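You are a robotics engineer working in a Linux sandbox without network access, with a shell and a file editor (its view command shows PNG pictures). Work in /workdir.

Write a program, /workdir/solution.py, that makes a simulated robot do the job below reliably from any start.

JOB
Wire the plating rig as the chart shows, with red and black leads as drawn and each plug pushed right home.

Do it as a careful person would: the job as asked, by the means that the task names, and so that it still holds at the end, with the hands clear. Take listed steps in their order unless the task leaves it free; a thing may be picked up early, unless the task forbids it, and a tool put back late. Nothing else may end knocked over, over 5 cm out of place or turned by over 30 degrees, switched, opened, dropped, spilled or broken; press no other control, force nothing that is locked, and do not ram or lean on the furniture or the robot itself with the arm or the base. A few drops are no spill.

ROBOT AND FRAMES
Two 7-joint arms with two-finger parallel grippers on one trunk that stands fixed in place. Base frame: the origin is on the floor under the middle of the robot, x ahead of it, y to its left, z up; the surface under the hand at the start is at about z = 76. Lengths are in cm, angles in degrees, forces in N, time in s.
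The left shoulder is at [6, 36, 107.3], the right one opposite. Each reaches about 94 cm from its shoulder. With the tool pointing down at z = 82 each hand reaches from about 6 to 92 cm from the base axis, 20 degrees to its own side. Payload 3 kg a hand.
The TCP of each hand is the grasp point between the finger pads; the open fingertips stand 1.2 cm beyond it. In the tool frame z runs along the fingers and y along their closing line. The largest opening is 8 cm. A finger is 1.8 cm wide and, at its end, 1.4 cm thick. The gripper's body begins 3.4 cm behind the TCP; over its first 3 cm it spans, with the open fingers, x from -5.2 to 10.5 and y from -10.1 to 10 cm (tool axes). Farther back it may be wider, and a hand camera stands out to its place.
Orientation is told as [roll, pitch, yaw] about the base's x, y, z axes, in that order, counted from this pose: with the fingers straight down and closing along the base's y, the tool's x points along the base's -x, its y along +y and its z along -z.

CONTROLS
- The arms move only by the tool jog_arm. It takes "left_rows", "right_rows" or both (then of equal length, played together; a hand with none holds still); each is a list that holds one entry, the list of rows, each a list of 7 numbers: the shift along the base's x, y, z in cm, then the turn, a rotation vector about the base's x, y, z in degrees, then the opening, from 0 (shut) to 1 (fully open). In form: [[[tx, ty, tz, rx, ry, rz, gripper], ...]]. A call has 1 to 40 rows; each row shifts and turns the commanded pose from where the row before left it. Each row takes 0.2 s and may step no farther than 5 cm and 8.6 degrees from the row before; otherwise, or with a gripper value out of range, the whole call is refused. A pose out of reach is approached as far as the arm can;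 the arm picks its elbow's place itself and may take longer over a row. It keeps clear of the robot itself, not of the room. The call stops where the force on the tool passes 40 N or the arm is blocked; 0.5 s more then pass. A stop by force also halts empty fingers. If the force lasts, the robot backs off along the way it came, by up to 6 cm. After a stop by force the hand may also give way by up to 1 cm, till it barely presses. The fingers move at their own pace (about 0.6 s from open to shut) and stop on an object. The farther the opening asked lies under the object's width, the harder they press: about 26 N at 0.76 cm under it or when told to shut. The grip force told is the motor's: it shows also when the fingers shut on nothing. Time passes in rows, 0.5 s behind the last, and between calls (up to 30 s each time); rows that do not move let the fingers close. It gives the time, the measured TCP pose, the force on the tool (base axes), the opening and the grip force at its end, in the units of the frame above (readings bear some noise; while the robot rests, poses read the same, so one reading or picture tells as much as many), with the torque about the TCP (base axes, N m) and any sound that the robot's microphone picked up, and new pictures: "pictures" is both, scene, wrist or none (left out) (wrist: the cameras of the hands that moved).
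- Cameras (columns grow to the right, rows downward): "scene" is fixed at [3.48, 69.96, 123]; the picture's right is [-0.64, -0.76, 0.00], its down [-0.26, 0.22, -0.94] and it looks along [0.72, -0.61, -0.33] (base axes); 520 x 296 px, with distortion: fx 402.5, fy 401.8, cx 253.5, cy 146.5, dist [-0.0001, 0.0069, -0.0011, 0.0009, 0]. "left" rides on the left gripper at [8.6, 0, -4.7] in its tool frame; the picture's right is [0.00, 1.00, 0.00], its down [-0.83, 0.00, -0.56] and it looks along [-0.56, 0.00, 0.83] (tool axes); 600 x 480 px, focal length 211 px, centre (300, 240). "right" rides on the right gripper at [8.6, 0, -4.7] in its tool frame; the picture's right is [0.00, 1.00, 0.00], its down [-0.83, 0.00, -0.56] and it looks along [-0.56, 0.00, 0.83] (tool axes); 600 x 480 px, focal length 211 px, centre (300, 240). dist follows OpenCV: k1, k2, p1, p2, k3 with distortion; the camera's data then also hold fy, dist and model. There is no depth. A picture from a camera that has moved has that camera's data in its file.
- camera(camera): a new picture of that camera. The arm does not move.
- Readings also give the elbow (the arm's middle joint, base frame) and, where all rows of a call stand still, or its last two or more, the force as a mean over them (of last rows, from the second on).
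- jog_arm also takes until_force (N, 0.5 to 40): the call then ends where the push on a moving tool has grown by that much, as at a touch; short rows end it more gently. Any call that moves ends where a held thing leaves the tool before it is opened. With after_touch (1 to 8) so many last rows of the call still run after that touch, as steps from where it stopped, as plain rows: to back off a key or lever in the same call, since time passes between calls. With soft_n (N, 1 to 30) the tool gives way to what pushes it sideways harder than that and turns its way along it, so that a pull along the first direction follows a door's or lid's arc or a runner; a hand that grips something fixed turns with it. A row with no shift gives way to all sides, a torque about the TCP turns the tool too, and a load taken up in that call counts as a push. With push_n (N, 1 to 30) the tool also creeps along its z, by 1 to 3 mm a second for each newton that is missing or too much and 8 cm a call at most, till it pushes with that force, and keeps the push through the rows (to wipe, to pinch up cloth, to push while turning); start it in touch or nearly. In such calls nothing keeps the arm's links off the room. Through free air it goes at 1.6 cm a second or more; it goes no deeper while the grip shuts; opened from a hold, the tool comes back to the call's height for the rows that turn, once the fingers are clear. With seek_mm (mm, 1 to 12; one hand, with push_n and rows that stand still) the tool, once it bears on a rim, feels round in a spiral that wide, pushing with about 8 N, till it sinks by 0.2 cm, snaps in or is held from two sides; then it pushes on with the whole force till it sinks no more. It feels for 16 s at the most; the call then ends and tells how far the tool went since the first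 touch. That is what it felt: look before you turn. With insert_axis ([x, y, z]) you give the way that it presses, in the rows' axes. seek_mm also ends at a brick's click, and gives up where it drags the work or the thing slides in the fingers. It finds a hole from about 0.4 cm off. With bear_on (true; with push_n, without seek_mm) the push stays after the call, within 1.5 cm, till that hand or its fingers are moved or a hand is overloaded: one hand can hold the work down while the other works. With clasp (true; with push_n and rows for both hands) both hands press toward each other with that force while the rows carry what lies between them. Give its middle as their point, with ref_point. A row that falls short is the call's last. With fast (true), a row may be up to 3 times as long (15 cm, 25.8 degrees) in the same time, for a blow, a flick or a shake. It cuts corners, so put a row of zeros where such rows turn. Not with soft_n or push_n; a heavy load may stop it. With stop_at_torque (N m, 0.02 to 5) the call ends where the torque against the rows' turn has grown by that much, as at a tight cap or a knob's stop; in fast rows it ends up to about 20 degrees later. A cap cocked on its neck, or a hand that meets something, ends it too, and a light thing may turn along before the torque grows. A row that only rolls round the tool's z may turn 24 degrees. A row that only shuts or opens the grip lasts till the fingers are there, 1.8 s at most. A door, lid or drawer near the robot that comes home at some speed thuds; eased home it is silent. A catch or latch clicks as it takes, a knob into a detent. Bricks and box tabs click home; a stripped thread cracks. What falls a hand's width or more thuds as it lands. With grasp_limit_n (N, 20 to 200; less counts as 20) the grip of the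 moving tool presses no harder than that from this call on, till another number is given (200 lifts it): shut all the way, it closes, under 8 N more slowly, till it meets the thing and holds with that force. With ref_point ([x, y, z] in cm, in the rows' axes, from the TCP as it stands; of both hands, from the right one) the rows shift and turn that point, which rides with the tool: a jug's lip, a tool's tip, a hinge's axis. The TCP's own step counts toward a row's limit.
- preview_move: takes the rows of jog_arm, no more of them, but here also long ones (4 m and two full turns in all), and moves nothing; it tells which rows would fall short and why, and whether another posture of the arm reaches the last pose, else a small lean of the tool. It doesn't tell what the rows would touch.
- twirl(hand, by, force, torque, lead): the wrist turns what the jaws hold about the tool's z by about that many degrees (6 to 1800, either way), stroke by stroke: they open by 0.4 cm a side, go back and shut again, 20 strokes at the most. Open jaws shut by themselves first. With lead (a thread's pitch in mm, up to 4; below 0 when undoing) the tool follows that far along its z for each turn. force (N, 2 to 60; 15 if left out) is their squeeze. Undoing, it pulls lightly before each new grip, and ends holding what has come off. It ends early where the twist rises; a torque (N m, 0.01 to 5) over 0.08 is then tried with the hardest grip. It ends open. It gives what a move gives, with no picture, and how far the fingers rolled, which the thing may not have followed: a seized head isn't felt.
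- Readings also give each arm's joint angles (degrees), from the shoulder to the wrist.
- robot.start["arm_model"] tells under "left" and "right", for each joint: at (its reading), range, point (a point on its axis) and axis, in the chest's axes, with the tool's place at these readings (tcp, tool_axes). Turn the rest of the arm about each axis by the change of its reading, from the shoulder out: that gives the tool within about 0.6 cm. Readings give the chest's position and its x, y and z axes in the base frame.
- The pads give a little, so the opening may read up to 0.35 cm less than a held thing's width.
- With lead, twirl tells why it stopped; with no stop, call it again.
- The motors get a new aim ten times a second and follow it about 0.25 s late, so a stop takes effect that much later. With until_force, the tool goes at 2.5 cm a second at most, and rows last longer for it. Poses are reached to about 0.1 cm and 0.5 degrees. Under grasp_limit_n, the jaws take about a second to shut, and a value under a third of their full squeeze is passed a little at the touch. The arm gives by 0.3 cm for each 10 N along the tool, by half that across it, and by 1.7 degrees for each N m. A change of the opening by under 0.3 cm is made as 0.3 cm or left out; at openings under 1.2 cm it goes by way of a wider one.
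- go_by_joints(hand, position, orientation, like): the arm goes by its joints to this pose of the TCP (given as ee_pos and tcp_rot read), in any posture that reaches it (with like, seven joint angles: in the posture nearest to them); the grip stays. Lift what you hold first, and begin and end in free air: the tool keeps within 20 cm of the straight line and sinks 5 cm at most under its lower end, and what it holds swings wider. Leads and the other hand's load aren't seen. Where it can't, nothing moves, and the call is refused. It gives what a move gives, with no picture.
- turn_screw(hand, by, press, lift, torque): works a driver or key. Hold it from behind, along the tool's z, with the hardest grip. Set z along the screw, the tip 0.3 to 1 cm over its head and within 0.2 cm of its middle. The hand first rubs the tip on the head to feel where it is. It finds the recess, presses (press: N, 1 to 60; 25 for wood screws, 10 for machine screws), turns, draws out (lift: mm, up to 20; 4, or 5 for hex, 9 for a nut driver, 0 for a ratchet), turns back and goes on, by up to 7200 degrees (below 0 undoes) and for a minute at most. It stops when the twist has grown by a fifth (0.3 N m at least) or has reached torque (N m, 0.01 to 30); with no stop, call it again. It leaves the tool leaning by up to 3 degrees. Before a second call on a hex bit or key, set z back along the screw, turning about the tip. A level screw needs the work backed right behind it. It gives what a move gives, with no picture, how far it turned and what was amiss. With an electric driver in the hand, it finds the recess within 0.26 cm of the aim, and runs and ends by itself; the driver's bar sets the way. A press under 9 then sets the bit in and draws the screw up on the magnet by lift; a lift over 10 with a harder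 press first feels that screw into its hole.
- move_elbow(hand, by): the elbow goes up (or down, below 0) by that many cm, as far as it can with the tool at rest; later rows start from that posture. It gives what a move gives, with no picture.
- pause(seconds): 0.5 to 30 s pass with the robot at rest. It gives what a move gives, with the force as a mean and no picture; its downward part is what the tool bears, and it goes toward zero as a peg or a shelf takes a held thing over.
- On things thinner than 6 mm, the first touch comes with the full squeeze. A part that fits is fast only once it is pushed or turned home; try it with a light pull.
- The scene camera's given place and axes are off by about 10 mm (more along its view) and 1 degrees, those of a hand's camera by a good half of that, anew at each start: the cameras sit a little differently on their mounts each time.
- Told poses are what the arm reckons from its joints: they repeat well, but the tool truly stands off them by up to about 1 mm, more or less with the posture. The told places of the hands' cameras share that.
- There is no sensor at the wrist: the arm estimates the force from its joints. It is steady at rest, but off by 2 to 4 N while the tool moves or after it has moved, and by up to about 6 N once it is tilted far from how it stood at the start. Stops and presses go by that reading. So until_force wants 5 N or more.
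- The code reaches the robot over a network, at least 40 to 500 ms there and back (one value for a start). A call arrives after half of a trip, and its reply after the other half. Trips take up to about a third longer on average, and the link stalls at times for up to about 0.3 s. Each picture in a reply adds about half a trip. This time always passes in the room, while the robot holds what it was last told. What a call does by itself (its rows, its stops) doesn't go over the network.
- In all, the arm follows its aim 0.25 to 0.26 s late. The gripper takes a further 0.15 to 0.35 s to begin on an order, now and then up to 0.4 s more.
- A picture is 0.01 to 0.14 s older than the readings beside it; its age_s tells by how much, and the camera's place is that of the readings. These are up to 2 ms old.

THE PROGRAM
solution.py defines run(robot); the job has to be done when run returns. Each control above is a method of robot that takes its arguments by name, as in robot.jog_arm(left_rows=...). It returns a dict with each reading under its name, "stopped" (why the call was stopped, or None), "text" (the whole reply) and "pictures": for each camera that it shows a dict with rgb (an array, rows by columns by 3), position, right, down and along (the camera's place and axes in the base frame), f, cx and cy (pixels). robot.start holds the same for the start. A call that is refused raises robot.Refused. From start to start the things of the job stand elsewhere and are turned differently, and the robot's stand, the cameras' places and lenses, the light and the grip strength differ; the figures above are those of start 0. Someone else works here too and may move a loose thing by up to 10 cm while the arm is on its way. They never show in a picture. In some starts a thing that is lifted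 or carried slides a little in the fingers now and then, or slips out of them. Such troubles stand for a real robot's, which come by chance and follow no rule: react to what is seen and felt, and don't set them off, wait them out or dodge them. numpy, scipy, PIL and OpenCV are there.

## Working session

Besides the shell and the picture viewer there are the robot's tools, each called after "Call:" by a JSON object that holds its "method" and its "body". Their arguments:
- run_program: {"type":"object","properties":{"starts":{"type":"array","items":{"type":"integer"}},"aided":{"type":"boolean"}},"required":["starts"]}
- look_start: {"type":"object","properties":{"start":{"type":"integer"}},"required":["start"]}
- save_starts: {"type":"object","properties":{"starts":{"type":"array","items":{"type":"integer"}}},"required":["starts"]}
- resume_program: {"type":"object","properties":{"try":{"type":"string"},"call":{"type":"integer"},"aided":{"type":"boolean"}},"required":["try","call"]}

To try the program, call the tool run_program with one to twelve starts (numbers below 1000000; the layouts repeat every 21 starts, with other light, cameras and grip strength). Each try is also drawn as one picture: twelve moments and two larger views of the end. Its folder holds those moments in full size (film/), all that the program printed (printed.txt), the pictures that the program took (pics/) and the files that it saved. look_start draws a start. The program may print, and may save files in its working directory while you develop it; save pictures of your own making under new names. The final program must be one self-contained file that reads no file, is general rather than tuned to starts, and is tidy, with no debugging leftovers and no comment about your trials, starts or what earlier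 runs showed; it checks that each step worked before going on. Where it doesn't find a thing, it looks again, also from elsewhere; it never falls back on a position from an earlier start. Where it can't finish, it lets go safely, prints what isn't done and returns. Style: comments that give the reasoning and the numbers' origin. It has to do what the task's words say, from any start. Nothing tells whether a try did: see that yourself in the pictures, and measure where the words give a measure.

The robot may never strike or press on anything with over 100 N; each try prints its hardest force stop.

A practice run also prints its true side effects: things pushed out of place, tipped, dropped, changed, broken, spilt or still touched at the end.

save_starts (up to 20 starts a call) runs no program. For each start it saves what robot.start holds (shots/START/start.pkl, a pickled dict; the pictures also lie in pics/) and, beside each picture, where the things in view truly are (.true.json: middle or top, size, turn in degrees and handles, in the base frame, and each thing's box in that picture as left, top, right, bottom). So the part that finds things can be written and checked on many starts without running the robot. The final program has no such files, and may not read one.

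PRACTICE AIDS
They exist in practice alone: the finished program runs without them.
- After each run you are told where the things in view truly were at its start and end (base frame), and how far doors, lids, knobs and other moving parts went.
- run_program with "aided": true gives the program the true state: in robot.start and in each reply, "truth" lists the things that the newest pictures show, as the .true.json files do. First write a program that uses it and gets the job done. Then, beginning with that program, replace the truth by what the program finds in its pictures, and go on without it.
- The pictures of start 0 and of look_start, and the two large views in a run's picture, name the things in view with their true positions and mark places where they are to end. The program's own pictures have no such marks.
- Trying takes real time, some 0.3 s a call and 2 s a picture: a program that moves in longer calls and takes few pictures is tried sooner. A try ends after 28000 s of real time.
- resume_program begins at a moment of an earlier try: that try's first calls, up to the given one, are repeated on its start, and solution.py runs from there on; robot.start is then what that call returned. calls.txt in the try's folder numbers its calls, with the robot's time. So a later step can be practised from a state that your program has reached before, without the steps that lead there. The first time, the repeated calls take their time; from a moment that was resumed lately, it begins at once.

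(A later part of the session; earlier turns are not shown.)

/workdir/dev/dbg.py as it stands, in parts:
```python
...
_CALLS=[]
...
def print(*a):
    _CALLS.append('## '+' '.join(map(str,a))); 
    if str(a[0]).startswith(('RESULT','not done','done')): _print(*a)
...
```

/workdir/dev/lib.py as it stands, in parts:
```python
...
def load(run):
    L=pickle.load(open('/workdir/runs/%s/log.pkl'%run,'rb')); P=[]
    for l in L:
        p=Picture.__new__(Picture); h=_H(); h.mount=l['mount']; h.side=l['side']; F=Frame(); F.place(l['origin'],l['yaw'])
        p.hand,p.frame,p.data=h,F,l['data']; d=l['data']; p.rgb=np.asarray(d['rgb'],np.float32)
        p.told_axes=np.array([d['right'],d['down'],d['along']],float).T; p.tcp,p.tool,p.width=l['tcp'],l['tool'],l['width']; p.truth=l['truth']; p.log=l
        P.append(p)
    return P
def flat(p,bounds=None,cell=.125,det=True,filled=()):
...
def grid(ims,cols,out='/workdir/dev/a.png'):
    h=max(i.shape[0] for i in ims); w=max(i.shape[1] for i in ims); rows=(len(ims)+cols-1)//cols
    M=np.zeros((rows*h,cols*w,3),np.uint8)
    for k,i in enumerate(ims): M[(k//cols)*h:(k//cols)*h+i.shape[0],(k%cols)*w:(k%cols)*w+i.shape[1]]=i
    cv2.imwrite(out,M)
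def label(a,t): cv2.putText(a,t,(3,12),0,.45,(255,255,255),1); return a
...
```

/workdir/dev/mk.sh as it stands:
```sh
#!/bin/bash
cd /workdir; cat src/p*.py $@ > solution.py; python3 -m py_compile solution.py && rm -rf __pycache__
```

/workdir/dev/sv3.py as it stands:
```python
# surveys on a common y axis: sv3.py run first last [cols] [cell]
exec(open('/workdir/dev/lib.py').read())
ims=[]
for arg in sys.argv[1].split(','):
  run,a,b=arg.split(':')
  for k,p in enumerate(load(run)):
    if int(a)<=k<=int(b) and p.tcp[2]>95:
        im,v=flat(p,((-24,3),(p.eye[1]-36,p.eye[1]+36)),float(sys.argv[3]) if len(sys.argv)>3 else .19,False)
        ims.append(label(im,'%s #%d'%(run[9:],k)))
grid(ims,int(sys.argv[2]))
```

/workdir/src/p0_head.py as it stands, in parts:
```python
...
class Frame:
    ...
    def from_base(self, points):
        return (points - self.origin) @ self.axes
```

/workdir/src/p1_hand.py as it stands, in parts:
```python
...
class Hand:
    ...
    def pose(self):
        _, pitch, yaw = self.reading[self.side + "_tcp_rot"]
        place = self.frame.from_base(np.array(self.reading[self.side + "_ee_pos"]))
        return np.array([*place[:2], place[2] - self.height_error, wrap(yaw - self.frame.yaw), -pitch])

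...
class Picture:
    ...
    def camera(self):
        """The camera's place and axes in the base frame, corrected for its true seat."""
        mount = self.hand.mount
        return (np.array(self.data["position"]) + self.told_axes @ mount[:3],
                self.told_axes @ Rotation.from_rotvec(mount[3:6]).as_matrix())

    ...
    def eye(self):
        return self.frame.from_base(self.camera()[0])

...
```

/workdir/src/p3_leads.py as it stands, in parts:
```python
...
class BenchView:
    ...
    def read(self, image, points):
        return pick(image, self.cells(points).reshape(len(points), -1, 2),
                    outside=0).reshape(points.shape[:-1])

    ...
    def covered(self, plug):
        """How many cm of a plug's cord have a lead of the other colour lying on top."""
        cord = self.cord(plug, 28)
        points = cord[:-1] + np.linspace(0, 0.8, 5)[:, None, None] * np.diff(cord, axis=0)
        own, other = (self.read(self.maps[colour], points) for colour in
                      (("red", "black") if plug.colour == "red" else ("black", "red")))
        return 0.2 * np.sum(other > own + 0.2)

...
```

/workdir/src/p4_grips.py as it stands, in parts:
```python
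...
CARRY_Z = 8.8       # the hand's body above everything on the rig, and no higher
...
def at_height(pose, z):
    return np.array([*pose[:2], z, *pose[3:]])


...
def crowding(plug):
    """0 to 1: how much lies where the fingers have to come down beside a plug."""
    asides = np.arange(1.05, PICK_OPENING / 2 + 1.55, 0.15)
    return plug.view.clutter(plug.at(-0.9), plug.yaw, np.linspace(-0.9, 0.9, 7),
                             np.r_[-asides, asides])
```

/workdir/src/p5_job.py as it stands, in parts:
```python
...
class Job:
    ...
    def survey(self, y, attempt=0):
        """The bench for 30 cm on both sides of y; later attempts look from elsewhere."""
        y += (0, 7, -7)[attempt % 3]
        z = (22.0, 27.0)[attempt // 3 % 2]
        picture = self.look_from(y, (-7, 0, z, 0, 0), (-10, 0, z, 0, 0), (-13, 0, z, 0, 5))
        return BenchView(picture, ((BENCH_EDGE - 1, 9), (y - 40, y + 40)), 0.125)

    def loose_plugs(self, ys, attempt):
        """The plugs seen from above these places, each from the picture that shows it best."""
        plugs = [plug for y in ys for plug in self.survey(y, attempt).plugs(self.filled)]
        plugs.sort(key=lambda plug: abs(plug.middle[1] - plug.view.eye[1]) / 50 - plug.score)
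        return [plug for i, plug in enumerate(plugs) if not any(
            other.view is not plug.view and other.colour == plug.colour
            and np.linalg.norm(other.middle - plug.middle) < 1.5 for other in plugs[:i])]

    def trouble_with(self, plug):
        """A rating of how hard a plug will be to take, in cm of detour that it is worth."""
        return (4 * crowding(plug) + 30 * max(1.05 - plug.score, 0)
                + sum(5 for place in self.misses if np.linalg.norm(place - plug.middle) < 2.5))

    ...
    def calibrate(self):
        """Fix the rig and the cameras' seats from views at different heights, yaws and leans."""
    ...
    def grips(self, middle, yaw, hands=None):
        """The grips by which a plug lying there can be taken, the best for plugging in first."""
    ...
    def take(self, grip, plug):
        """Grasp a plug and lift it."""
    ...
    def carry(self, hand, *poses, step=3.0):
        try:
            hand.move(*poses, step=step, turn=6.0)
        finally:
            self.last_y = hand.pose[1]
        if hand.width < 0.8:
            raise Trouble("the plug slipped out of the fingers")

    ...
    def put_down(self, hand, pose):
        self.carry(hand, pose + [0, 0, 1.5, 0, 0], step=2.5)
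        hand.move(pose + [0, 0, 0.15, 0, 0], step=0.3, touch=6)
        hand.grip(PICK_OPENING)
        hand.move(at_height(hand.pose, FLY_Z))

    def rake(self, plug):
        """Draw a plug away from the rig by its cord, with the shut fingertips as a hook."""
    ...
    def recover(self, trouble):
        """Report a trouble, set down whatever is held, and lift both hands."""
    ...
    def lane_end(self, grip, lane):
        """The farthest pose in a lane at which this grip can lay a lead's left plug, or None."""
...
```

Call:
{"method": "run_program", "body": {"starts": [0,10], "aided": true}}

```text
start 0: the program ran to its end; ended at 311 s after 156 calls; force stops 0; side effects: pl red0 a on the floor; pl red0 b on the floor; pl red1 a on the floor; pl red1 b on the floor; picture: runs/010_start0/film.png
truly, at the start (base frame, cm): red lead middle [62.9, -3.1, 76.3]; red plug middle [63.1, 17.1, 76.6], turned 179.0 degrees; red plug middle [62.8, -23.3, 76.6], turned 0.0 degrees; black lead middle [67.1, 8.1, 76.3]; black plug middle [68.5, 28.3, 76.6], turned 168.0 degrees; black plug middle [65.8, -12.1, 76.6], turned 4.0 degrees; red lead middle [67.9, -2.6, 76.3]; red plug middle [68.8, 17.5, 76.6], turned 177.0 degrees; red plug middle [67.3, -22.8, 76.6], turned -2.0 degrees; black lead middle [72.6, 6.7, 76.3]; black plug middle [72.9, 26.9, 76.6], turned -2.0 degrees; black plug middle [72.3, -13.4, 76.6], turned 178.0 degrees; red lead middle [71.9, -0.9, 76.6]; red plug middle [76.6, 18.7, 76.6], turned 165.0 degrees; red plug middle [70.5, -20.9, 76.6], turned 3.0 degrees
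truly, at the end (base frame, cm): red lead middle [49.9, 88.0, 0.5]; red plug middle [59.4, 80.7, 0.7], turned -90.0 degrees; black lead middle [66.3, 62.9, 76.3]; black plug middle [66.9, 83.0, 76.7], turned -59.0 degrees; black plug middle [65.5, 42.7, 76.7], turned 177.0 degrees; red lead middle [62.3, 69.7, 0.4]; red plug middle [49.0, 64.3, 0.7], turned 70.0 degrees; red plug middle [55.2, 79.9, 0.7], turned 82.0 degrees; black lead middle [78.4, 64.3, 76.4]; black plug middle [76.6, 82.4, 76.7], turned 164.0 degrees; black plug middle [75.7, 46.4, 76.7], turned -44.0 degrees; red lead middle [74.7, 55.2, 76.4]; red plug middle [75.8, 75.2, 76.7], turned 3.0 degrees; red plug middle [76.9, 35.4, 76.7], turned -162.0 degrees; steel blank middle [92.0, 68.0, 76.5], turned -90.0 degrees; magnetized center punch middle [97.0, 54.0, 76.5], turned 0.0 degrees
troubles 0 rakes 4 relays 0 seeks 0

start 10: the program ran to its end; ended at 444 s after 307 calls; force stops 0; side effects: pl red0 a on the floor; pl red0 b on the floor; pl red2 a on the floor; pl red2 b on the floor; picture: runs/010_start10/film.png
truly, at the start (base frame, cm): red lead middle [68.8, -9.6, 76.4]; red plug middle [62.8, 9.6, 76.6], turned -164.0 degrees; red plug middle [70.5, -29.4, 76.6], turned -7.0 degrees; black lead middle [65.0, 12.4, 76.5]; black plug middle [66.3, 32.6, 76.6], turned 180.0 degrees; black plug middle [62.3, -7.6, 76.6], turned -14.0 degrees; red lead middle [67.8, 3.7, 76.3]; red plug middle [68.0, 23.8, 76.6], turned 178.0 degrees; red plug middle [64.3, -16.0, 76.6], turned -19.0 degrees; black lead middle [75.4, 6.6, 76.3]; black plug middle [74.3, 26.8, 76.6], turned -174.0 degrees; black plug middle [76.7, -13.5, 76.6], turned 6.0 degrees; red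 lead middle [72.2, -2.0, 76.4]; red plug middle [62.8, 15.2, 76.7], turned -131.0 degrees; red plug middle [75.9, -21.6, 76.6], turned 5.0 degrees; plating rig middle [82.8, 3.0, 81.1], turned -90.0 degrees
truly, at the end (base frame, cm): red lead middle [47.6, 87.4, 0.5]; red plug middle [42.2, 72.5, 0.7], turned 26.0 degrees; red plug middle [64.8, 89.7, 0.7], turned 72.0 degrees; black lead middle [70.8, 59.1, 76.5]; black plug middle [71.1, 79.1, 76.7], turned -2.0 degrees; black plug middle [75.1, 39.7, 76.7], turned -144.0 degrees; red lead middle [76.1, 55.8, 76.6]; red plug middle [73.3, 75.5, 76.7], turned -13.0 degrees; red plug middle [80.7, 36.2, 76.7], turned -163.0 degrees; black lead middle [76.7, 59.2, 76.5]; black plug middle [76.4, 78.7, 76.7], turned 174.0 degrees; black plug middle [82.9, 40.2, 76.7], turned 19.0 degrees; red lead middle [63.9, 75.4, 0.3]; red plug middle [55.1, 75.0, 0.7], turned 25.0 degrees; red plug middle [54.7, 85.0, 0.7], turned 76.0 degrees; steel blank middle [92.0, 68.0, 76.5], turned -90.0 degrees
truly, parts that move: caliper jaw slides from 0 (shut) to 130 (open) mm: -0 at the start, -0 to -0 on the way, -0 at the end
troubles 7 rakes 1 relays 0 seeks 0
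```

```bash
cd /workdir; grep '##' runs/010_start0/trace.txt | cut -c1-330; python3 dev/sv3.py 010_start0:8:45 4 0.19; ls runs/010_start0/pics | head -50
```

```text
## rig at [78.99  3.04 75.99], yaw 0.02; 59 sightings, 0.10 px [np.float64(0.09), np.float64(0.03)]
## heads: red plug at (-10.2, 14.4) 88 s1.52 c0.11 o0.0, red plug at (-2.4, 15.4) 76 s1.41 c0.16 o0.0, red plug at (-15.9, 14.1) 88 s1.39 c0.00 o0.0, black plug at (-6.1, 23.7) 86 s1.52 c0.00 o2.4, black plug at (-10.5, 25.1) 86 s1.53 c0.00 o0.0
## laying the red plug at (-15.9, 14.1) in the lane at (-16.0, 84.0) False 0.0 [-16.   82.9   1.3  90.    0. ]
## top [-13.   12.3  42.   89.8  -0. ]
## top [('red', [-13.0, 13.7, 41.4]), ('red', [-11.8, 5.1, 6.0])]
## hang0 [('red', [-10.1, 43.3, 41.3]), ('red', [-13.0, 28.8, 7.0])]
## hang1 [('red', [-10.1, 43.3, 41.3]), ('red', [-7.0, 43.0, 6.2])]
## laid [('red', [-21.9, 83.1, -75.3]), ('red', [-19.6, 77.7, -75.3])]
## heads: red plug at (-2.4, 15.5) 74 s1.46 c0.46 o0.0, red plug at (-10.2, 14.5) 88 s1.42 c0.14 o0.0, black plug at (-10.6, 24.9) 86 s1.54 c0.00 o0.0, black plug at (-6.2, 23.7) 86 s1.50 c0.00 o2.6
## raking the black plug at (-10.6, 24.9)
## heads: red plug at (-10.4, 14.4) 88 s1.48 c1.00 o0.0, red plug at (-2.4, 15.6) 74 s1.48 c0.48 o0.0, black plug at (-6.2, 23.7) 86 s1.51 c0.00 o2.8, black plug at (-12.0, 25.2) 88 s1.44 c0.00 o0.0
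## laying the black plug at (-12.0, 25.2) in the lane at (-12.0, 80.0) True 0.0 [-12.   79.7   1.3 -90.    0. ]
## top [-12.5   3.4  42.  -91.7   0.1]
## top [('red', [-21.9, 83.1, -75.3]), ('red', [-19.6, 77.7, -75.3]), ('bla', [-12.5, 3.8, 41.3]), ('bla', [-12.5, 0.2, 5.8])]
## hang0 [('red', [-21.9, 83.1, -75.3]), ('red', [-19.6, 77.7, -75.3]), ('bla', [-10.0, 42.3, 41.4]), ('bla', [-10.4, 35.2, 5.7])]
## hang1 [('red', [-21.9, 83.1, -75.3]), ('red', [-19.6, 77.7, -75.3]), ('bla', [-10.0, 42.3, 41.4]), ('bla', [-9.9, 33.7, 5.8])]
## laid [('red', [-21.9, 83.1, -75.3]), ('red', [-19.6, 77.7, -75.3]), ('bla', [-12.1, 80.0, 0.7]), ('bla', [-13.5, 39.7, 0.7])]
## heads: red plug at (-10.4, 14.4) 88 s1.57 c0.00 o0.0, red plug at (-2.4, 15.4) 76 s1.48 c0.50 o0.0, black plug at (-6.2, 23.7) 86 s1.51 c0.00 o2.8
## raking the red plug at (-10.4, 14.4)
## heads: red plug at (-2.4, 15.5) 76 s1.49 c0.11 o0.0, red plug at (-15.0, 14.4) 100 s1.45 c0.00 o0.0, black plug at (-6.2, 23.7) 86 s1.48 c0.00 o2.0
## laying the red plug at (-15.0, 14.4) in the lane at (-8.0, 76.0) True 0.0 [ -8.   75.7   1.3 -90.    0. ]
## top [-13.   -7.2  42.  -81.7   0.1]
## top [('red', [-21.9, 83.1, -75.3]), ('red', [-19.6, 77.7, -75.3]), ('bla', [-12.1, 80.0, 0.7]), ('bla', [-13.5, 39.7, 0.7]), ('red', [-13.1, -6.6, 41.5]), ('red', [-11.4, -12.4, 5.9])]
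## hang0 [('red', [-21.9, 83.1, -75.3]), ('red', [-19.6, 77.7, -75.3]), ('bla', [-12.1, 80.0, 0.7]), ('bla', [-13.5, 39.7, 0.7]), ('red', [-10.0, 42.7, 41.5]), ('red', [-10.7, 33.7, 5.9])]
## hang1 [('red', [-21.9, 83.1, -75.3]), ('red', [-19.6, 77.7, -75.3]), ('bla', [-12.1, 80.0, 0.7]), ('bla', [-13.5, 39.7, 0.7]), ('red', [-10.0, 42.6, 41.5]), ('red', [-9.6, 35.6, 5.8])]
## laid [('red', [-21.9, 83.1, -75.3]), ('red', [-19.6, 77.7, -75.3]), ('bla', [-12.1, 80.0, 0.7]), ('bla', [-13.5, 39.7, 0.7]), ('red', [-30.0, 61.3, -75.3]), ('red', [-23.8, 76.9, -75.3])]
## heads: red plug at (-2.4, 15.5) 74 s1.43 c0.15 o0.0, black plug at (-6.2, 23.7) 86 s1.53 c0.00 o2.4
## raking the red plug at (-2.4, 15.5)
## heads: red plug at (-9.0, 15.7) 68 s1.53 c0.73 o0.0, black plug at (-6.5, 22.9) 64 s1.34 c0.00 o1.8
## raking the red plug at (-9.0, 15.7)
## heads: red plug at (-12.2, 16.3) 80 s1.48 c0.45 o0.0, black plug at (-10.8, 23.2) 70 s1.45 c0.00 o2.4
## laying the red plug at (-12.2, 16.3) in the lane at (-4.0, 72.0) False 22.0 [-4.  70.9  1.6 90.  22. ]
## top [-11.8   0.6  42.   80.4  22.1]
## top [('red', [-21.9, 83.1, -75.3]), ('red', [-19.6, 77.7, -75.3]), ('bla', [-12.1, 80.0, 0.7]), ('bla', [-13.5, 39.7, 0.7]), ('red', [-30.0, 61.3, -75.3]), ('red', [-23.8, 76.9, -75.3]), ('bla', [-11.8, 5.0, 33.1]), ('bla', [-11.8, -4.0, 10.9]), ('red', [-11.5, 2.0, 41.1]), ('red', [-12.4, -6.3, 5.9])]
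## hang0 [('red', [-21.9, 83.1, -75.3]), ('red', [-19.6, 77.7, -75.3]), ('bla', [-12.1, 80.0, 0.7]), ('bla', [-13.5, 39.7, 0.7]), ('red', [-30.0, 61.3, -75.3]), ('red', [-23.8, 76.9, -75.3]), ('bla', [-10.8, 45.7, 32.8]), ('bla', [-10.9, 40.5, 10.5]), ('red', [-10.1, 43.3, 41.1]), ('red', [-9.6, 41.8, 5.9])]
## hang1 [('red', [-21.9, 83.1, -75.3]), ('red', [-19.6, 77.7, -75.3]), ('bla', [-12.1, 80.0, 0.7]), ('bla', [-13.5, 39.7, 0.7]), ('red', [-30.0, 61.3, -75.3]), ('red', [-23.8, 76.9, -75.3]), ('bla', [-10.6, 45.9, 32.8]), ('bla', [-10.0, 39.0, 10.5]), ('red', [-10.1, 43.3, 41.1]), ('red', [-10.5, 32.4, 6.1])]
## laid [('red', [-21.9, 83.1, -75.3]), ('red', [-19.6, 77.7, -75.3]), ('bla', [-12.1, 80.0, 0.7]), ('bla', [-13.5, 39.7, 0.7]), ('red', [-30.0, 61.3, -75.3]), ('red', [-23.8, 76.9, -75.3]), ('bla', [-2.4, 79.4, 0.7]), ('bla', [-3.3, 43.4, 0.7]), ('red', [-3.2, 72.2, 0.7]), ('red', [-2.1, 32.4, 0.7])]
## heads: 
000_left.json
000_left.png
000_right.json
000_right.png
000_scene.json
000_scene.png
004_right.json
004_right.png
006_right.json
006_right.png
009_right.json
009_right.png
011_right.json
011_right.png
015_left.json
015_left.png
018_left.json
018_left.png
020_left.json
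020_left.png
023_left.json
023_left.png
037_left.json
037_left.png
039_left.json
039_left.png
042_left.json
042_left.png
052_scene.json
052_scene.png
054_scene.json
054_scene.png
055_scene.json
055_scene.png
063_scene.json
063_scene.png
065_left.json
065_left.png
068_left.json
068_left.png
076_left.json
076_left.png
079_left.json
079_left.png
082_left.json
082_left.png
090_scene.json
090_scene.png
092_scene.json
092_scene.png
```

View /workdir/dev/a.png

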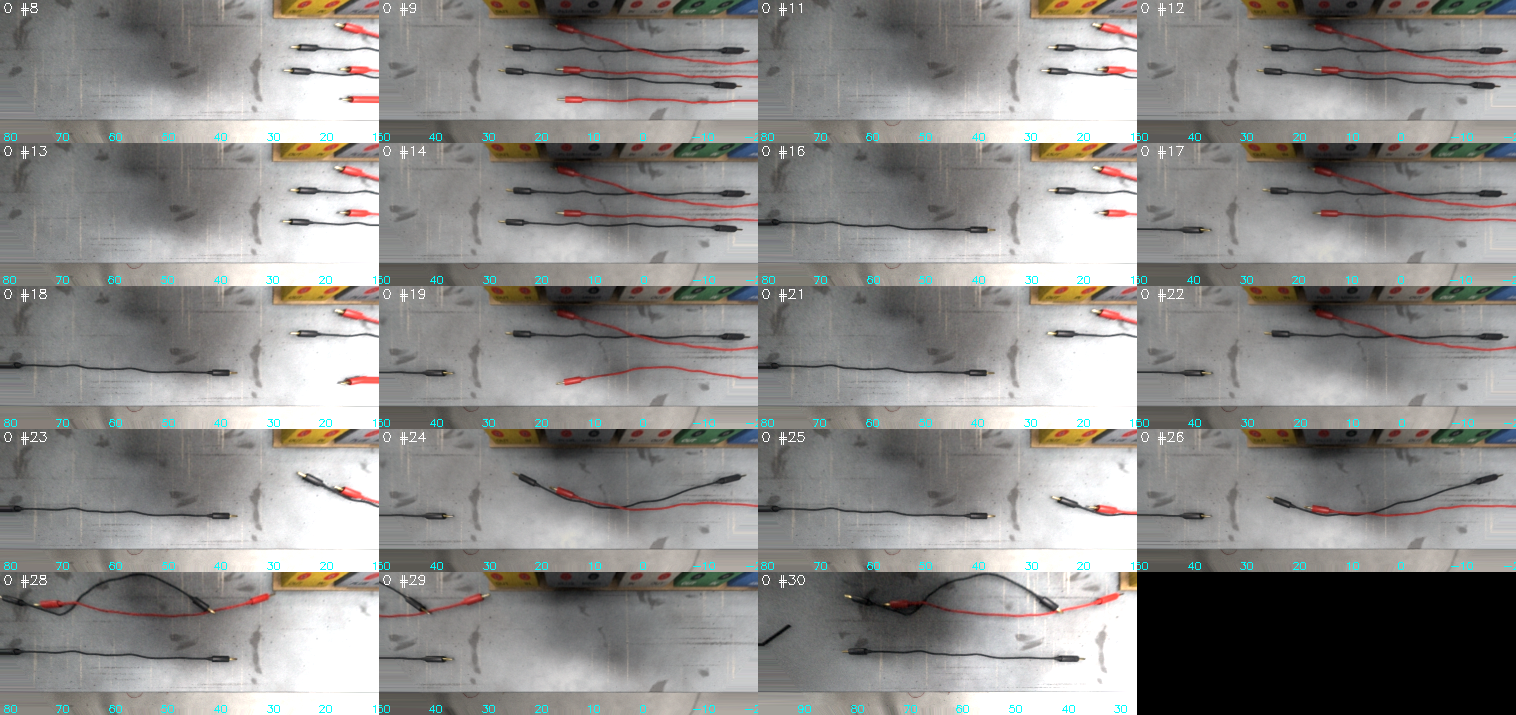

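```bash
cd /workdir; cat dev/lay.py; python3 dev/lay.py; python3 -c "
import cv2;print(cv2.imread('dev/a.png').shape)"; grep '##' runs/010_start10/trace.txt | grep -v 'hang\|## top\|laid' | cut -c1-330
```

```text
import pickle,time,json,sys
exec(''.join(open('src/%s.py'%n).read() for n in('p0_head','p1_hand','p2_rig','p3_leads')))
class R: pass
ims=[]
for i in range(21):
    r=R(); r.start=pickle.load(open('shots/%d/start.pkl'%i,'rb'))
    F=Frame(); H=[Hand(r,s,F) for s in('left','right')]
    P=[Picture(h,r.start['pictures'][h.side]) for h in H]
    F.place(*find_rig(P,76))
    for s in (4,2,1): adjust(F,H,[(p,find_sockets(p,s)) for p in P])
    V=[BenchView(p,((-21,3),(-39,39)),.125) for p in P]
    n=V[0].rgb.shape[1]//2
    a=np.hstack([V[1].rgb[:,:n]*110/np.median(V[1].rgb[:,:n]),V[0].rgb[:,n:]*110/np.median(V[0].rgb[:,n:])])
    a=np.ascontiguousarray(np.clip(a*1.3,0,255).astype(np.uint8)[::-1,::-1,::-1])
    cv2.putText(a,'%d y0=%.0f'%(i,F.origin[1]),(3,14),0,.5,(0,255,255),1)
    cv2.line(a,(0,int(13.7*8)),(20,int(13.7*8)),(0,255,0),1)
    ims.append(a)
cv2.imwrite('dev/a.png',np.vstack([np.hstack(ims[k:k+3]) for k in range(0,21,3)]))
(1344, 1872, 3)
## rig at [78.99  3.05 76.24], yaw -0.09; 65 sightings, 0.11 px [np.float64(-0.16), np.float64(-0.23)]
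## heads: red plug at (-11.0, 20.7) 88 s1.58 c1.00 o0.0, red plug at (-16.2, 12.1) 136 s1.44 c0.92 o0.0, black plug at (-4.8, 23.6) 96 s1.48 c0.00 o0.0, black plug at (-12.6, 29.3) 90 s1.55 c0.00 o0.8, red plug at (-16.1, 6.5) 106 s1.36 c1.00 o0.4
## laying the red plug at (-16.2, 12.1) in the lane at (-16.0, 84.0) True 0.0 [-16.   83.7   1.3 -90.    0. ]
## heads: red plug at (-10.8, 20.7) 92 s1.59 c0.49 o0.0, black plug at (-4.9, 23.6) 96 s1.50 c0.00 o0.0, red plug at (-16.3, 6.1) 118 s1.46 c0.12 o0.0, black plug at (-12.5, 31.3) 98 s1.47 c0.00 o0.0
## laying the red plug at (-16.3, 6.1) in the lane at (-12.0, 80.0) True 0.0 [-12.   79.7   1.3 -90.    0. ]
## heads: red plug at (-10.6, 20.7) 90 s1.58 c1.00 o1.0, black plug at (-4.8, 23.4) 96 s1.49 c0.00 o0.0, black plug at (-12.5, 23.6) 96 s1.45 c1.00 o0.0
## laying the black plug at (-12.5, 23.6) in the lane at (-8.0, 76.0) False 0.0 [-8.  74.9  1.3 90.   0. ]
## trouble: there is no room for the fingers beside the black plug at (-12.7, 23.5)
## heads: red plug at (-10.6, 20.9) 94 s1.58 c1.00 o1.0, black plug at (-4.9, 23.5) 96 s1.49 c0.00 o0.0, black plug at (-12.6, 23.6) 98 s1.43 c1.00 o0.0
## laying the black plug at (-12.6, 23.6) in the lane at (-8.0, 76.0) False 0.0 [-8.  74.9  1.3 90.   0. ]
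## trouble: there is no room for the fingers beside the black plug at (-12.7, 23.5)
## heads: red plug at (-10.4, 21.0) 92 s1.59 c1.00 o1.0, black plug at (-4.9, 23.6) 96 s1.50 c0.00 o0.0, black plug at (-12.5, 23.6) 98 s1.46 c1.00 o0.0
## raking the black plug at (-4.9, 23.6)
## heads: red plug at (-12.6, 20.8) 102 s1.58 c1.00 o1.6, black plug at (-11.8, 23.8) 100 s1.45 c1.00 o0.0, black plug at (-14.6, 23.0) 108 s1.42 c1.00 o0.0
## laying the red plug at (-12.6, 20.8) in the lane at (-8.0, 76.0) True 0.0 [ -8.   75.7   1.3 -90.    0. ]
## trouble: there is no room for the fingers beside the red plug at (-12.3, 20.6)
## heads: red plug at (-12.6, 20.8) 102 s1.58 c1.00 o0.6, black plug at (-17.1, 22.8) 124 s1.44 c0.00 o0.0, black plug at (-12.0, 23.8) 100 s1.45 c1.00 o0.0
## laying the black plug at (-17.1, 22.8) in the lane at (-8.0, 76.0) True 0.0 [ -8.   75.7   1.3 -90.    0. ]
## heads: red plug at (-12.6, 20.8) 104 s1.58 c1.00 o0.0, black plug at (-12.1, 23.8) 104 s1.44 c1.00 o0.0
## laying the red plug at (-12.6, 20.8) in the lane at (-4.0, 72.0) True 0.0 [ -4.   71.7   1.3 -90.    0. ]
## trouble: the fingers shut to 1.68 cm on the red plug at (-12.4, 20.8)
## heads: red plug at (-12.9, 20.9) 102 s1.56 c1.00 o0.0, black plug at (-12.6, 23.9) 104 s1.36 c1.00 o0.0
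## laying the red plug at (-12.9, 20.9) in the lane at (-4.0, 72.0) True 0.0 [ -4.   71.7   1.3 -90.    0. ]
## trouble: the fingers shut to 1.68 cm on the red plug at (-12.7, 20.9)
## heads: red plug at (-13.0, 20.9) 102 s1.56 c1.00 o0.0, black plug at (-12.8, 24.1) 104 s1.39 c0.72 o0.0
## laying the black plug at (-12.8, 24.1) in the lane at (-4.0, 72.0) False 0.0 [-4.  70.9  1.3 90.   0. ]
## trouble: the fingers shut to 1.6 cm on the black plug at (-13.0, 24.3)
## heads: red plug at (-13.1, 20.9) 104 s1.56 c1.00 o0.0, black plug at (-12.9, 24.0) 104 s1.38 c0.67 o0.0
## laying the black plug at (-12.9, 24.0) in the lane at (-4.0, 72.0) False 0.0 [-4.  70.9  1.3 90.   0. ]
## trouble: the fingers shut to 1.64 cm on the black plug at (-13.1, 24.2)
## heads: red plug at (-12.9, 20.8) 102 s1.56 c1.00 o0.0, black plug at (-12.9, 24.0) 106 s1.37 c0.45 o0.0
## laying the red plug at (-12.9, 20.8) in the lane at (-4.0, 72.0) True 0.0 [ -4.   71.7   1.3 -90.    0. ]
```

View /workdir/dev/a.png

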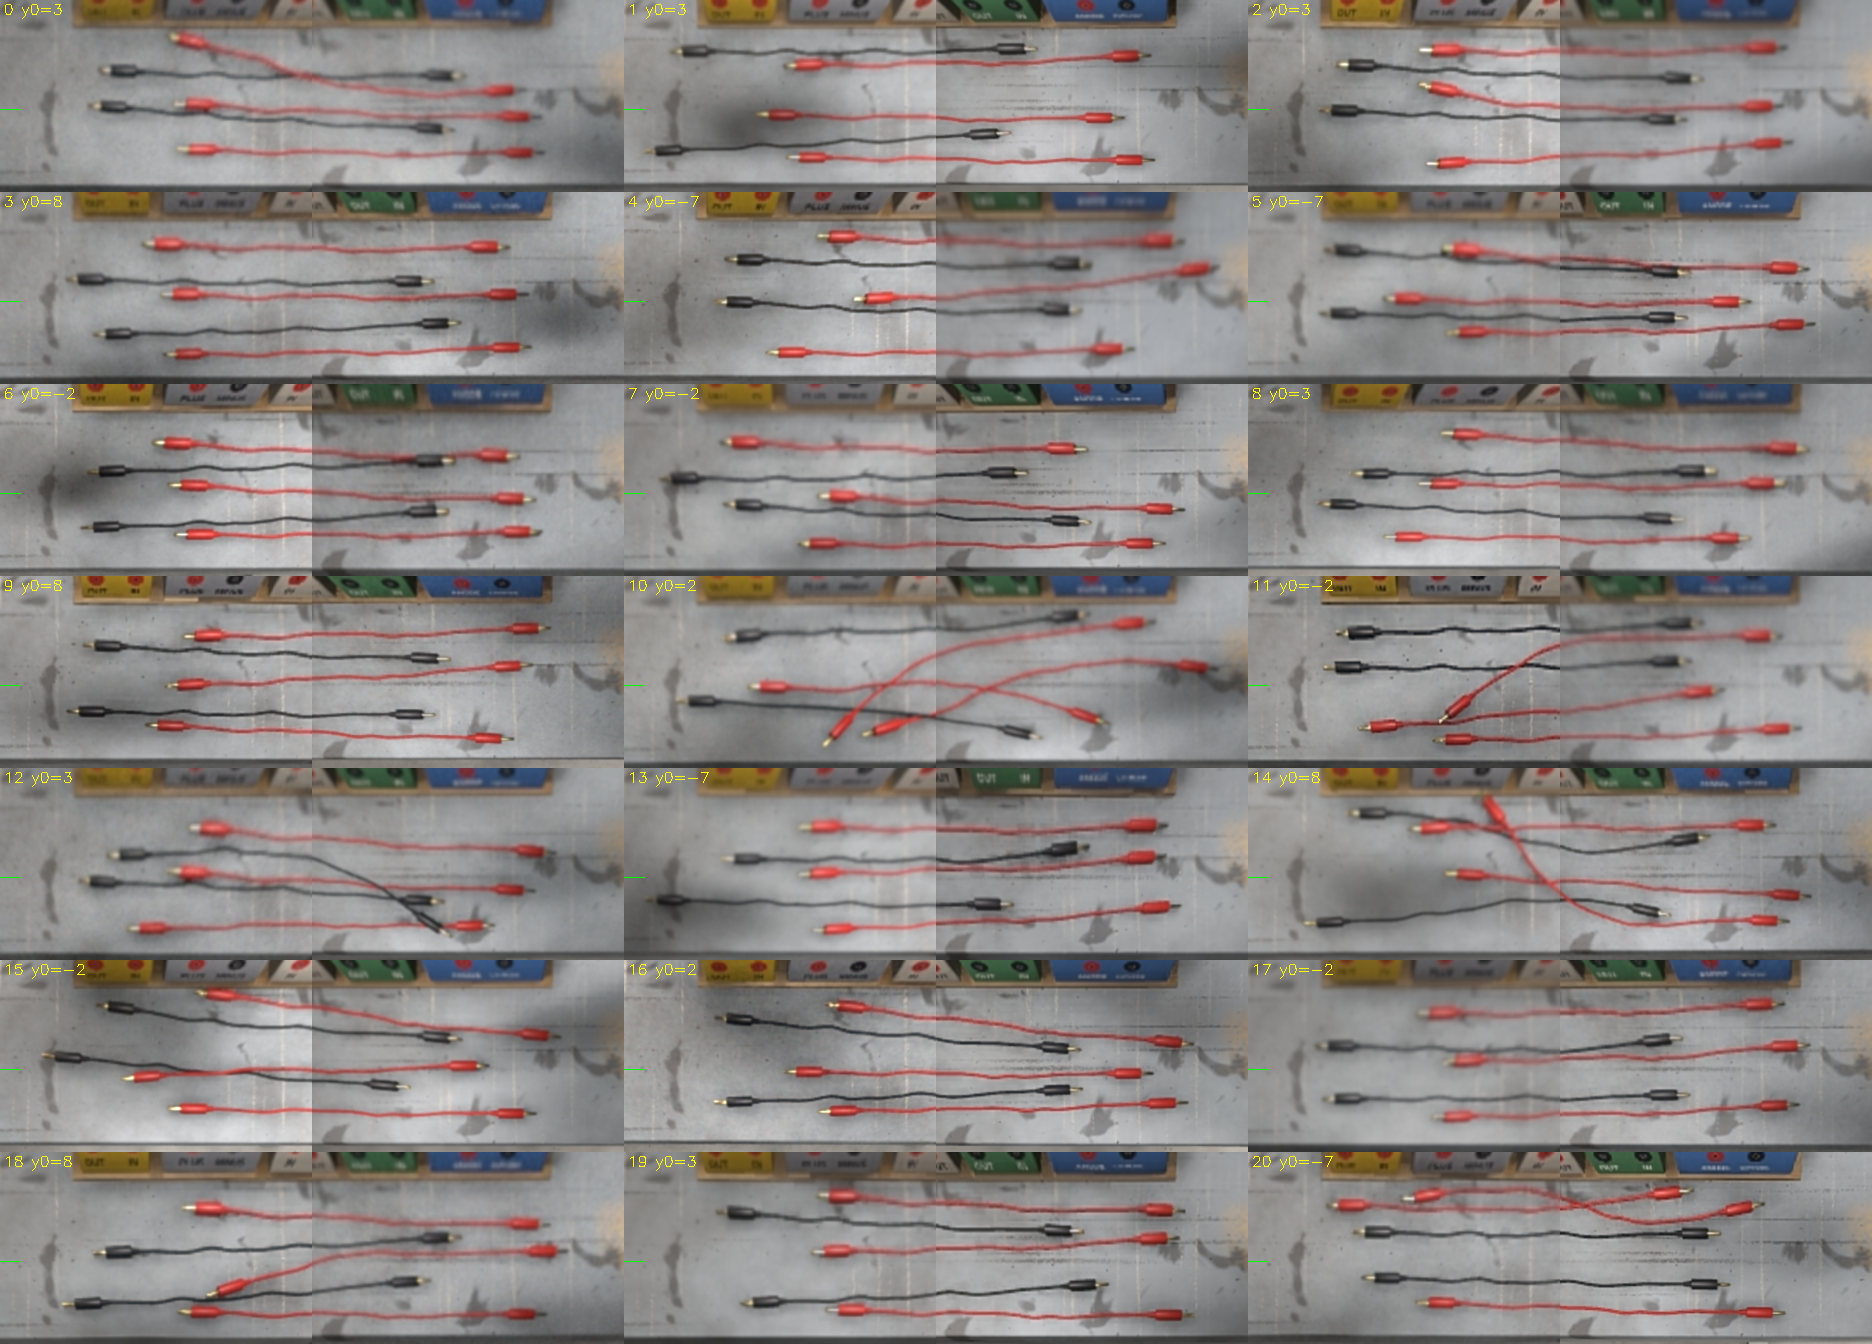

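```bash
cd /workdir; cat > dev/e6.py <<'EOF'

def _truth(job):
    r=job.robot.camera(camera='scene'); _CALLS.append('scene')
    return [(t['name'][:1],*np.round(job.frame.from_base(np.array(t['centre'])),0).astype(int).tolist()) for t in r['truth'] if t['name'].endswith('plug')]
def run(robot):
    job=Job(robot); job.calibrate(); self=job
    lanes=[(-16.5, 84.0), (-13.0, 80.0), (-9.5, 76.0), (-6.0, 72.0)]
    for _ in range(14):
        try:
            heads = [plug for plug in self.loose_plugs([45, 14], 0) if 0 < plug.yaw < 180 and plug.middle[1] < 60]
            print("heads:", ", ".join(f"{p.colour[0]}({p.middle[0]:.1f},{p.middle[1]:.1f}) {p.yaw:.0f} s{p.score:.2f} c{crowding(p):.2f} o{p.view.covered(p):.1f}" for p in heads))
            if len(heads)<=1 or not lanes: break
            def ways(plug):
                found = [(grip, self.lane_end(grip, lanes[0])) for grip in self.grips(plug.middle, plug.yaw, [self.left]) if grip.lean==0]
                return [way for way in found if way[1] is not None]
            plug = min(heads, key=lambda plug: plug.middle[0] + self.trouble_with(plug) - 4*crowding(plug))
            if not ways(plug):
                print("raking the", plug); self.rake(plug); continue
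            grip, end = max(ways(plug), key=lambda way: round(way[1][1] / 3))
            grip.rise+=0.4; end[2]+=0.4; grip.along=-0.3
            print("laying the", plug, "in the lane at", lanes[0], grip.backwards, grip.lean, np.round(end, 1))
            self.take(grip, plug)
            entry = grip.pose([lanes[0][0], max(plug.middle[1] + 8, 34), 0], 90.0)
            self.carry(self.left, at_height(entry, CARRY_Z), at_height(end, CARRY_Z))
            self.put_down(self.left,end); lanes.pop(0)
        except Trouble as t: self.recover(t)
    self.survey(62)
EOF
dev/mk.sh dev/e6.py dev/dbg.py
cat > dev/sv4.py <<'EOF'
# staging views, pairs (y=45,y=14) stitched: sv4.py run[,run] cols
exec(open('/workdir/dev/lib.py').read())
ims=[]; cell=float(sys.argv[3]) if len(sys.argv)>3 else .25
for run in sys.argv[1].split(','):
  P=[(k,p) for k,p in enumerate(load(run)) if k>=8 and p.tcp[2]>95]
  for (k,p),(k2,q) in zip(P,P[1:]):
    if p.eye[1]>36 and 5<q.eye[1]<23:
        a,_=flat(p,((-23,2),(30,86)),cell,False); b,_=flat(q,((-23,2),(-30,30)),cell,False)
        ims.append(label(np.ascontiguousarray(np.hstack([a,b])),'%s #%d'%(run[9:],k)))
grid(ims,int(sys.argv[2]))
EOF
```

```text
(no output)
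```

Call:
{"method": "run_program", "body": {"starts": [0,10,14,11], "aided": true}}

```text
start 0: the program ran to its end; ended at 249 s after 123 calls; force stops 0; side effects: none; picture: runs/011_start0/film.png
truly, at the start (base frame, cm): red lead middle [62.9, -3.1, 76.3]; red plug middle [63.1, 17.1, 76.6], turned 179.0 degrees; red plug middle [62.8, -23.3, 76.6], turned 0.0 degrees; black lead middle [67.1, 8.1, 76.3]; black plug middle [68.5, 28.3, 76.6], turned 168.0 degrees; black plug middle [65.8, -12.1, 76.6], turned 4.0 degrees; red lead middle [67.9, -2.6, 76.3]; red plug middle [68.8, 17.5, 76.6], turned 177.0 degrees; red plug middle [67.3, -22.8, 76.6], turned -2.0 degrees; black lead middle [72.6, 6.7, 76.3]; black plug middle [72.9, 26.9, 76.6], turned -2.0 degrees; black plug middle [72.3, -13.4, 76.6], turned 178.0 degrees; red lead middle [71.9, -0.9, 76.6]; red plug middle [76.6, 18.7, 76.6], turned 165.0 degrees; red plug middle [70.5, -20.9, 76.6], turned 3.0 degrees
truly, at the end (base frame, cm): red lead middle [62.3, 66.3, 76.3]; red plug middle [62.4, 86.5, 76.6], turned 179.0 degrees; red plug middle [62.3, 46.1, 76.7], turned 0.0 degrees; black lead middle [65.3, 62.5, 76.5]; black plug middle [66.0, 82.7, 76.6], turned 179.0 degrees; black plug middle [65.5, 42.3, 76.7], turned 0.0 degrees; red lead middle [69.1, 58.7, 76.3]; red plug middle [69.4, 78.9, 76.6], turned 178.0 degrees; red plug middle [68.5, 38.5, 76.7], turned 5.0 degrees; black lead middle [72.1, 54.4, 76.5]; black plug middle [72.9, 74.6, 76.6], turned -2.0 degrees; black plug middle [72.4, 34.2, 76.8], turned -167.0 degrees; red lead middle [69.0, 22.1, 76.4]; red plug middle [73.4, 41.8, 76.7], turned -176.0 degrees; red plug middle [66.8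, 2.1, 76.7], turned -5.0 degrees; steel blank middle [92.0, 68.0, 76.5], turned -90.0 degrees
troubles 0 rakes 3 relays 0 seeks 0

start 10: the program ran to its end; ended at 132 s after 80 calls; force stops 0; side effects: none; picture: runs/011_start10/film.png
truly, at the start (base frame, cm): red lead middle [68.8, -9.6, 76.4]; red plug middle [62.8, 9.6, 76.6], turned -164.0 degrees; red plug middle [70.5, -29.4, 76.6], turned -7.0 degrees; black lead middle [65.0, 12.4, 76.5]; black plug middle [66.3, 32.6, 76.6], turned 180.0 degrees; black plug middle [62.3, -7.6, 76.6], turned -14.0 degrees; red lead middle [67.8, 3.7, 76.3]; red plug middle [68.0, 23.8, 76.6], turned 178.0 degrees; red plug middle [64.3, -16.0, 76.6], turned -19.0 degrees; black lead middle [75.4, 6.6, 76.3]; black plug middle [74.3, 26.8, 76.6], turned -174.0 degrees; black plug middle [76.7, -13.5, 76.6], turned 6.0 degrees; red lead middle [72.2, -2.0, 76.4]; red plug middle [62.8, 15.2, 76.7], turned -131.0 degrees; red plug middle [75.9, -21.6, 76.6], turned 5.0 degrees; plating rig middle [82.8, 3.0, 81.1], turned -90.0 degrees
truly, at the end (base frame, cm): red lead middle [66.3, 63.1, 76.3]; red plug middle [66.2, 83.3, 76.7], turned 176.0 degrees; red plug middle [66.9, 42.9, 76.7], turned 6.0 degrees; black lead middle [71.2, 63.1, 76.6]; black plug middle [82.3, 79.9, 76.7], turned 141.0 degrees; black plug middle [62.9, 44.8, 76.7], turned -23.0 degrees; red lead middle [69.3, 58.3, 76.4]; red plug middle [69.2, 78.4, 76.7], turned 0.0 degrees; red plug middle [68.5, 38.1, 76.7], turned 178.0 degrees; black lead middle [75.4, 6.6, 76.3]; black plug middle [74.3, 26.8, 76.6], turned -174.0 degrees; black plug middle [76.7, -13.5, 76.6], turned 6.0 degrees; red lead middle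 [63.4, 67.1, 76.3]; red plug middle [62.2, 87.3, 76.7], turned 174.0 degrees; red plug middle [65.4, 47.0, 76.7], turned 21.0 degrees; steel blank middle [92.0, 68.0, 76.5], turned -90.0 degrees
truly, parts that move: caliper jaw slides from 0 (shut) to 130 (open) mm: -0 at the start, -0 to -0 on the way, -0 at the end
troubles 0 rakes 0 relays 0 seeks 0

start 14: the program ran to its end; ended at 322 s after 196 calls; force stops 1, the hardest at 40 N; side effects: none; picture: runs/011_start14/film.png
truly, at the start (base frame, cm): red lead middle [65.3, 1.4, 76.5]; red plug middle [76.6, 16.6, 76.8], turned 130.0 degrees; red plug middle [62.6, -17.9, 76.6], turned -2.0 degrees; black lead middle [64.4, 16.9, 76.3]; black plug middle [62.6, 37.0, 76.6], turned -177.0 degrees; black plug middle [63.9, -3.1, 76.6], turned -12.0 degrees; red lead middle [67.2, -0.5, 76.3]; red plug middle [68.5, 19.7, 76.6], turned 175.0 degrees; red plug middle [65.8, -20.6, 76.6], turned -3.0 degrees; black lead middle [73.5, 11.8, 76.3]; black plug middle [76.2, 31.7, 76.6], turned 178.0 degrees; black plug middle [72.8, -8.1, 76.6], turned 149.0 degrees; red lead middle [74.5, 4.0, 76.3]; red plug middle [74.3, 24.2, 76.7], turned -165.0 degrees; red plug middle [74.6, -16.2, 76.6], turned 1.0 degrees; plating rig middle [82.8, 8.0, 81.1], turned -90.0 degrees
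truly, at the end (base frame, cm): red lead middle [69.7, 60.2, 76.7]; red plug middle [72.8, 79.4, 76.7], turned 158.0 degrees; red plug middle [66.5, 40.5, 76.8], turned -27.0 degrees; black lead middle [62.8, 71.2, 76.3]; black plug middle [62.6, 91.4, 76.6], turned 167.0 degrees; black plug middle [63.5, 51.0, 76.7], turned 21.0 degrees; red lead middle [67.1, 68.1, 76.3]; red plug middle [67.0, 88.3, 76.7], turned 175.0 degrees; red plug middle [67.5, 47.9, 76.7], turned 6.0 degrees; black lead middle [66.9, 29.5, 76.5]; black plug middle [70.0, 49.3, 76.7], turned 163.0 degrees; black plug middle [66.7, 9.4, 76.7], turned 2.0 degrees; red lead middle [68.9, 63.1, 76.4]; red plug middle [69.7, 83.3, 76.7], turned -1.0 degrees; red plug middle [69.7, 43.1, 76.8], turned -155.0 degrees; steel blank middle [92.0, 73.0, 76.5], turned -90.0 degrees
troubles 3 rakes 3 relays 0 seeks 0

start 11: the program ran to its end; ended at 189 s after 113 calls; force stops 0; side effects: none; picture: runs/011_start11/film.png
truly, at the start (base frame, cm): red lead middle [61.9, -9.2, 76.3]; red plug middle [61.4, 11.0, 76.6], turned -179.0 degrees; red plug middle [62.6, -29.4, 76.6], turned 2.0 degrees; black lead middle [75.3, 3.0, 76.3]; black plug middle [74.7, 23.1, 76.6], turned 179.0 degrees; black plug middle [75.8, -17.2, 76.6], turned 7.0 degrees; red lead middle [65.0, 0.3, 76.3]; red plug middle [63.0, 20.3, 76.6], turned -175.0 degrees; red plug middle [67.3, -19.8, 76.6], turned 7.0 degrees; black lead middle [70.7, 4.5, 76.3]; black plug middle [70.3, 24.7, 76.6], turned 173.0 degrees; black plug middle [71.1, -15.7, 76.6], turned 10.0 degrees; red lead middle [72.8, -7.1, 76.4]; red plug middle [65.2, 11.0, 76.6], turned -141.0 degrees; red plug middle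 [74.2, -27.0, 76.6], turned -1.0 degrees
truly, at the end (base frame, cm): red lead middle [62.4, 61.8, 76.3]; red plug middle [62.5, 82.0, 76.6], turned 180.0 degrees; red plug middle [62.1, 41.6, 76.7], turned -1.0 degrees; black lead middle [75.3, 3.0, 76.3]; black plug middle [74.7, 23.1, 76.6], turned 179.0 degrees; black plug middle [75.8, -17.2, 76.6], turned 7.0 degrees; red lead middle [65.5, 58.0, 76.3]; red plug middle [65.9, 78.2, 76.6], turned 180.0 degrees; red plug middle [64.8, 37.9, 76.7], turned -2.0 degrees; black lead middle [73.0, 49.3, 76.3]; black plug middle [73.0, 69.5, 76.6], turned 173.0 degrees; black plug middle [73.0, 29.1, 76.7], turned 12.0 degrees; red lead middle [69.8, 54.1, 76.4]; red plug middle [69.5, 74.3, 76.6], turned -180.0 degrees; red plug middle [71.6, 34.0, 76.7], turned 5.0 degrees; steel blank middle [92.0, 63.0, 76.5], turned -90.0 degrees
troubles 0 rakes 1 relays 0 seeks 0
```

```bash
cd /workdir; for s in 0 10 14 11; do grep '##' runs/011_start$s/trace.txt | grep -v 'heads\|rig at' | cut -c1-110; echo; done; grep -h inhand runs/011_start0/trace.txt | sed 's/.*-> //' | cut -c1-120 | head -12; python3 dev/sv4.py 011_start0,011_start10,011_start14,011_start11 4
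```

```text
## laying the red plug at (-15.9, 14.1) in the lane at (-16.5, 84.0) False 0.0 [-16.5  82.9   1.7  90.    0. ]
## raking the black plug at (-10.6, 24.9)
## laying the black plug at (-14.1, 24.9) in the lane at (-13.0, 80.0) True 0.0 [-13.   79.7   1.7 -90.    0. 
## raking the red plug at (-10.2, 14.4)
## laying the red plug at (-15.2, 14.3) in the lane at (-9.5, 76.0) True 0.0 [ -9.5  75.7   1.7 -90.    0. ]
## raking the black plug at (-6.1, 23.8)
## laying the black plug at (-12.2, 23.6) in the lane at (-6.0, 72.0) False 0.0 [-6.  70.9  1.7 90.   0. ]

## laying the red plug at (-16.2, 12.1) in the lane at (-16.5, 84.0) True 0.0 [-16.5  83.7   1.7 -90.    0. ]
## laying the red plug at (-16.3, 6.4) in the lane at (-13.0, 80.0) True 0.0 [-13.   79.7   1.7 -90.    0. ]
## laying the red plug at (-12.4, 22.5) in the lane at (-9.5, 76.0) False 0.0 [-9.5 74.9  1.7 90.   0. ]

## laying the black plug at (-16.3, 28.9) in the lane at (-16.5, 84.0) False 0.0 [-16.5  82.9   1.7  90.    0.
## raking the red plug at (-10.4, 11.7)
## laying the red plug at (-13.1, 12.0) in the lane at (-13.0, 80.0) True 0.0 [-13.   79.7   1.7 -90.    0. ]
## trouble: the fingers shut to 0.85 cm on the red plug at (-13.1, 11.7)
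## laying the red plug at (-15.5, 13.2) in the lane at (-13.0, 80.0) True 0.0 [-13.   79.7   1.7 -90.    0. ]
## raking the red plug at (-4.8, 16.4)
## raking the red plug at (-9.9, 16.0)
## laying the red plug at (-13.4, 16.2) in the lane at (-9.5, 76.0) False 0.0 [-9.5 74.9  1.7 90.   0. ]
## laying the black plug at (-8.9, 41.2) in the lane at (-6.0, 72.0) False 0.0 [-6.3 70.9  1.7 75.   0. ]
## trouble: the black plug at (-9.4, 41.4) is no longer there
## laying the black plug at (-9.0, 41.3) in the lane at (-6.0, 72.0) False 0.0 [-6.3 70.9  1.7 75.   0. ]
## trouble: there is no room for the fingers beside the black plug at (-9.3, 41.2)
## laying the red plug at (-2.2, 41.1) in the lane at (-6.0, 72.0) False 0.0 [-6.3 70.9  1.7 75.   0. ]

## laying the red plug at (-17.6, 13.1) in the lane at (-16.5, 84.0) True 0.0 [-16.5  83.7   1.7 -90.    0. ]
## laying the red plug at (-15.9, 22.2) in the lane at (-13.0, 80.0) True 0.0 [-13.   79.7   1.7 -90.    0. ]
## laying the red plug at (-13.1, 13.4) in the lane at (-9.5, 76.0) True 0.0 [ -9.5  75.7   1.7 -90.    0. ]
## raking the black plug at (-8.8, 26.6)
## laying the black plug at (-13.3, 26.3) in the lane at (-6.0, 72.0) False 0.0 [-6.  70.9  1.7 90.   0. ]

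[-15.79, 13.5, 1.77, 90.34, -0.1] w1.18 F[-0.9, 1.2, 2.0] t74.6  ['inhand 0.57 -0.01 -1.09']
[-15.73, 13.49, 8.73, 90.34, 0.1] w1.18 F[-1.2, 1.3, 1.4] t76.3  ['inhand 0.58 0.05 -1.05']
[-16.44, 82.91, 8.92, 90.14, -0.0] w1.18 F[-2.6, -1.4, 1.3] t82.1  ['inhand 0.56 -0.03 -1.14']
[-16.48, 82.84, 3.12, 89.64, -0.0] w1.18 F[-0.6, -0.1, 1.8] t83.7  ['inhand 0.53 0.03 -1.14']
[-16.55, 82.88, 1.93, 89.94, -0.0] w1.18 F[-0.8, 1.9, 4.0] t85.7  ['inhand 0.60 0.06 -1.05']
[-13.92, 25.19, 1.67, -81.86, -0.1] w1.18 F[-1.6, 0.8, 3.0] t124.5  ['inhand -0.09 -0.04 -0.99']
[-13.95, 25.18, 8.78, -81.96, 0.3] w1.18 F[-2.6, 0.5, 0.3] t126.3  ['inhand -0.09 -0.01 -1.00']
[-13.03, 79.57, 8.81, -89.76, -0.2] w1.18 F[-2.5, 1.5, 0.9] t131.3  ['inhand -0.10 0.01 -1.03']
[-12.93, 79.74, 3.27, -90.06, -0.1] w1.18 F[-1.7, -0.4, 1.9] t132.8  ['inhand -0.03 0.01 -1.09']
[-12.99, 79.67, 1.81, -90.06, -0.1] w1.18 F[-0.9, 0.8, 2.3] t134.8  ['inhand -0.10 -0.03 -1.03']
[-15.04, 14.2, 1.72, -80.16, -0.1] w1.15 F[-0.6, 1.6, 3.5] t174.1  ['inhand -0.19 -0.11 -1.04']
[-15.05, 14.21, 8.8, -80.16, -0.1] w1.15 F[-0.8, 1.5, 0.2] t175.8  ['inhand -0.16 -0.00 -1.02']
```

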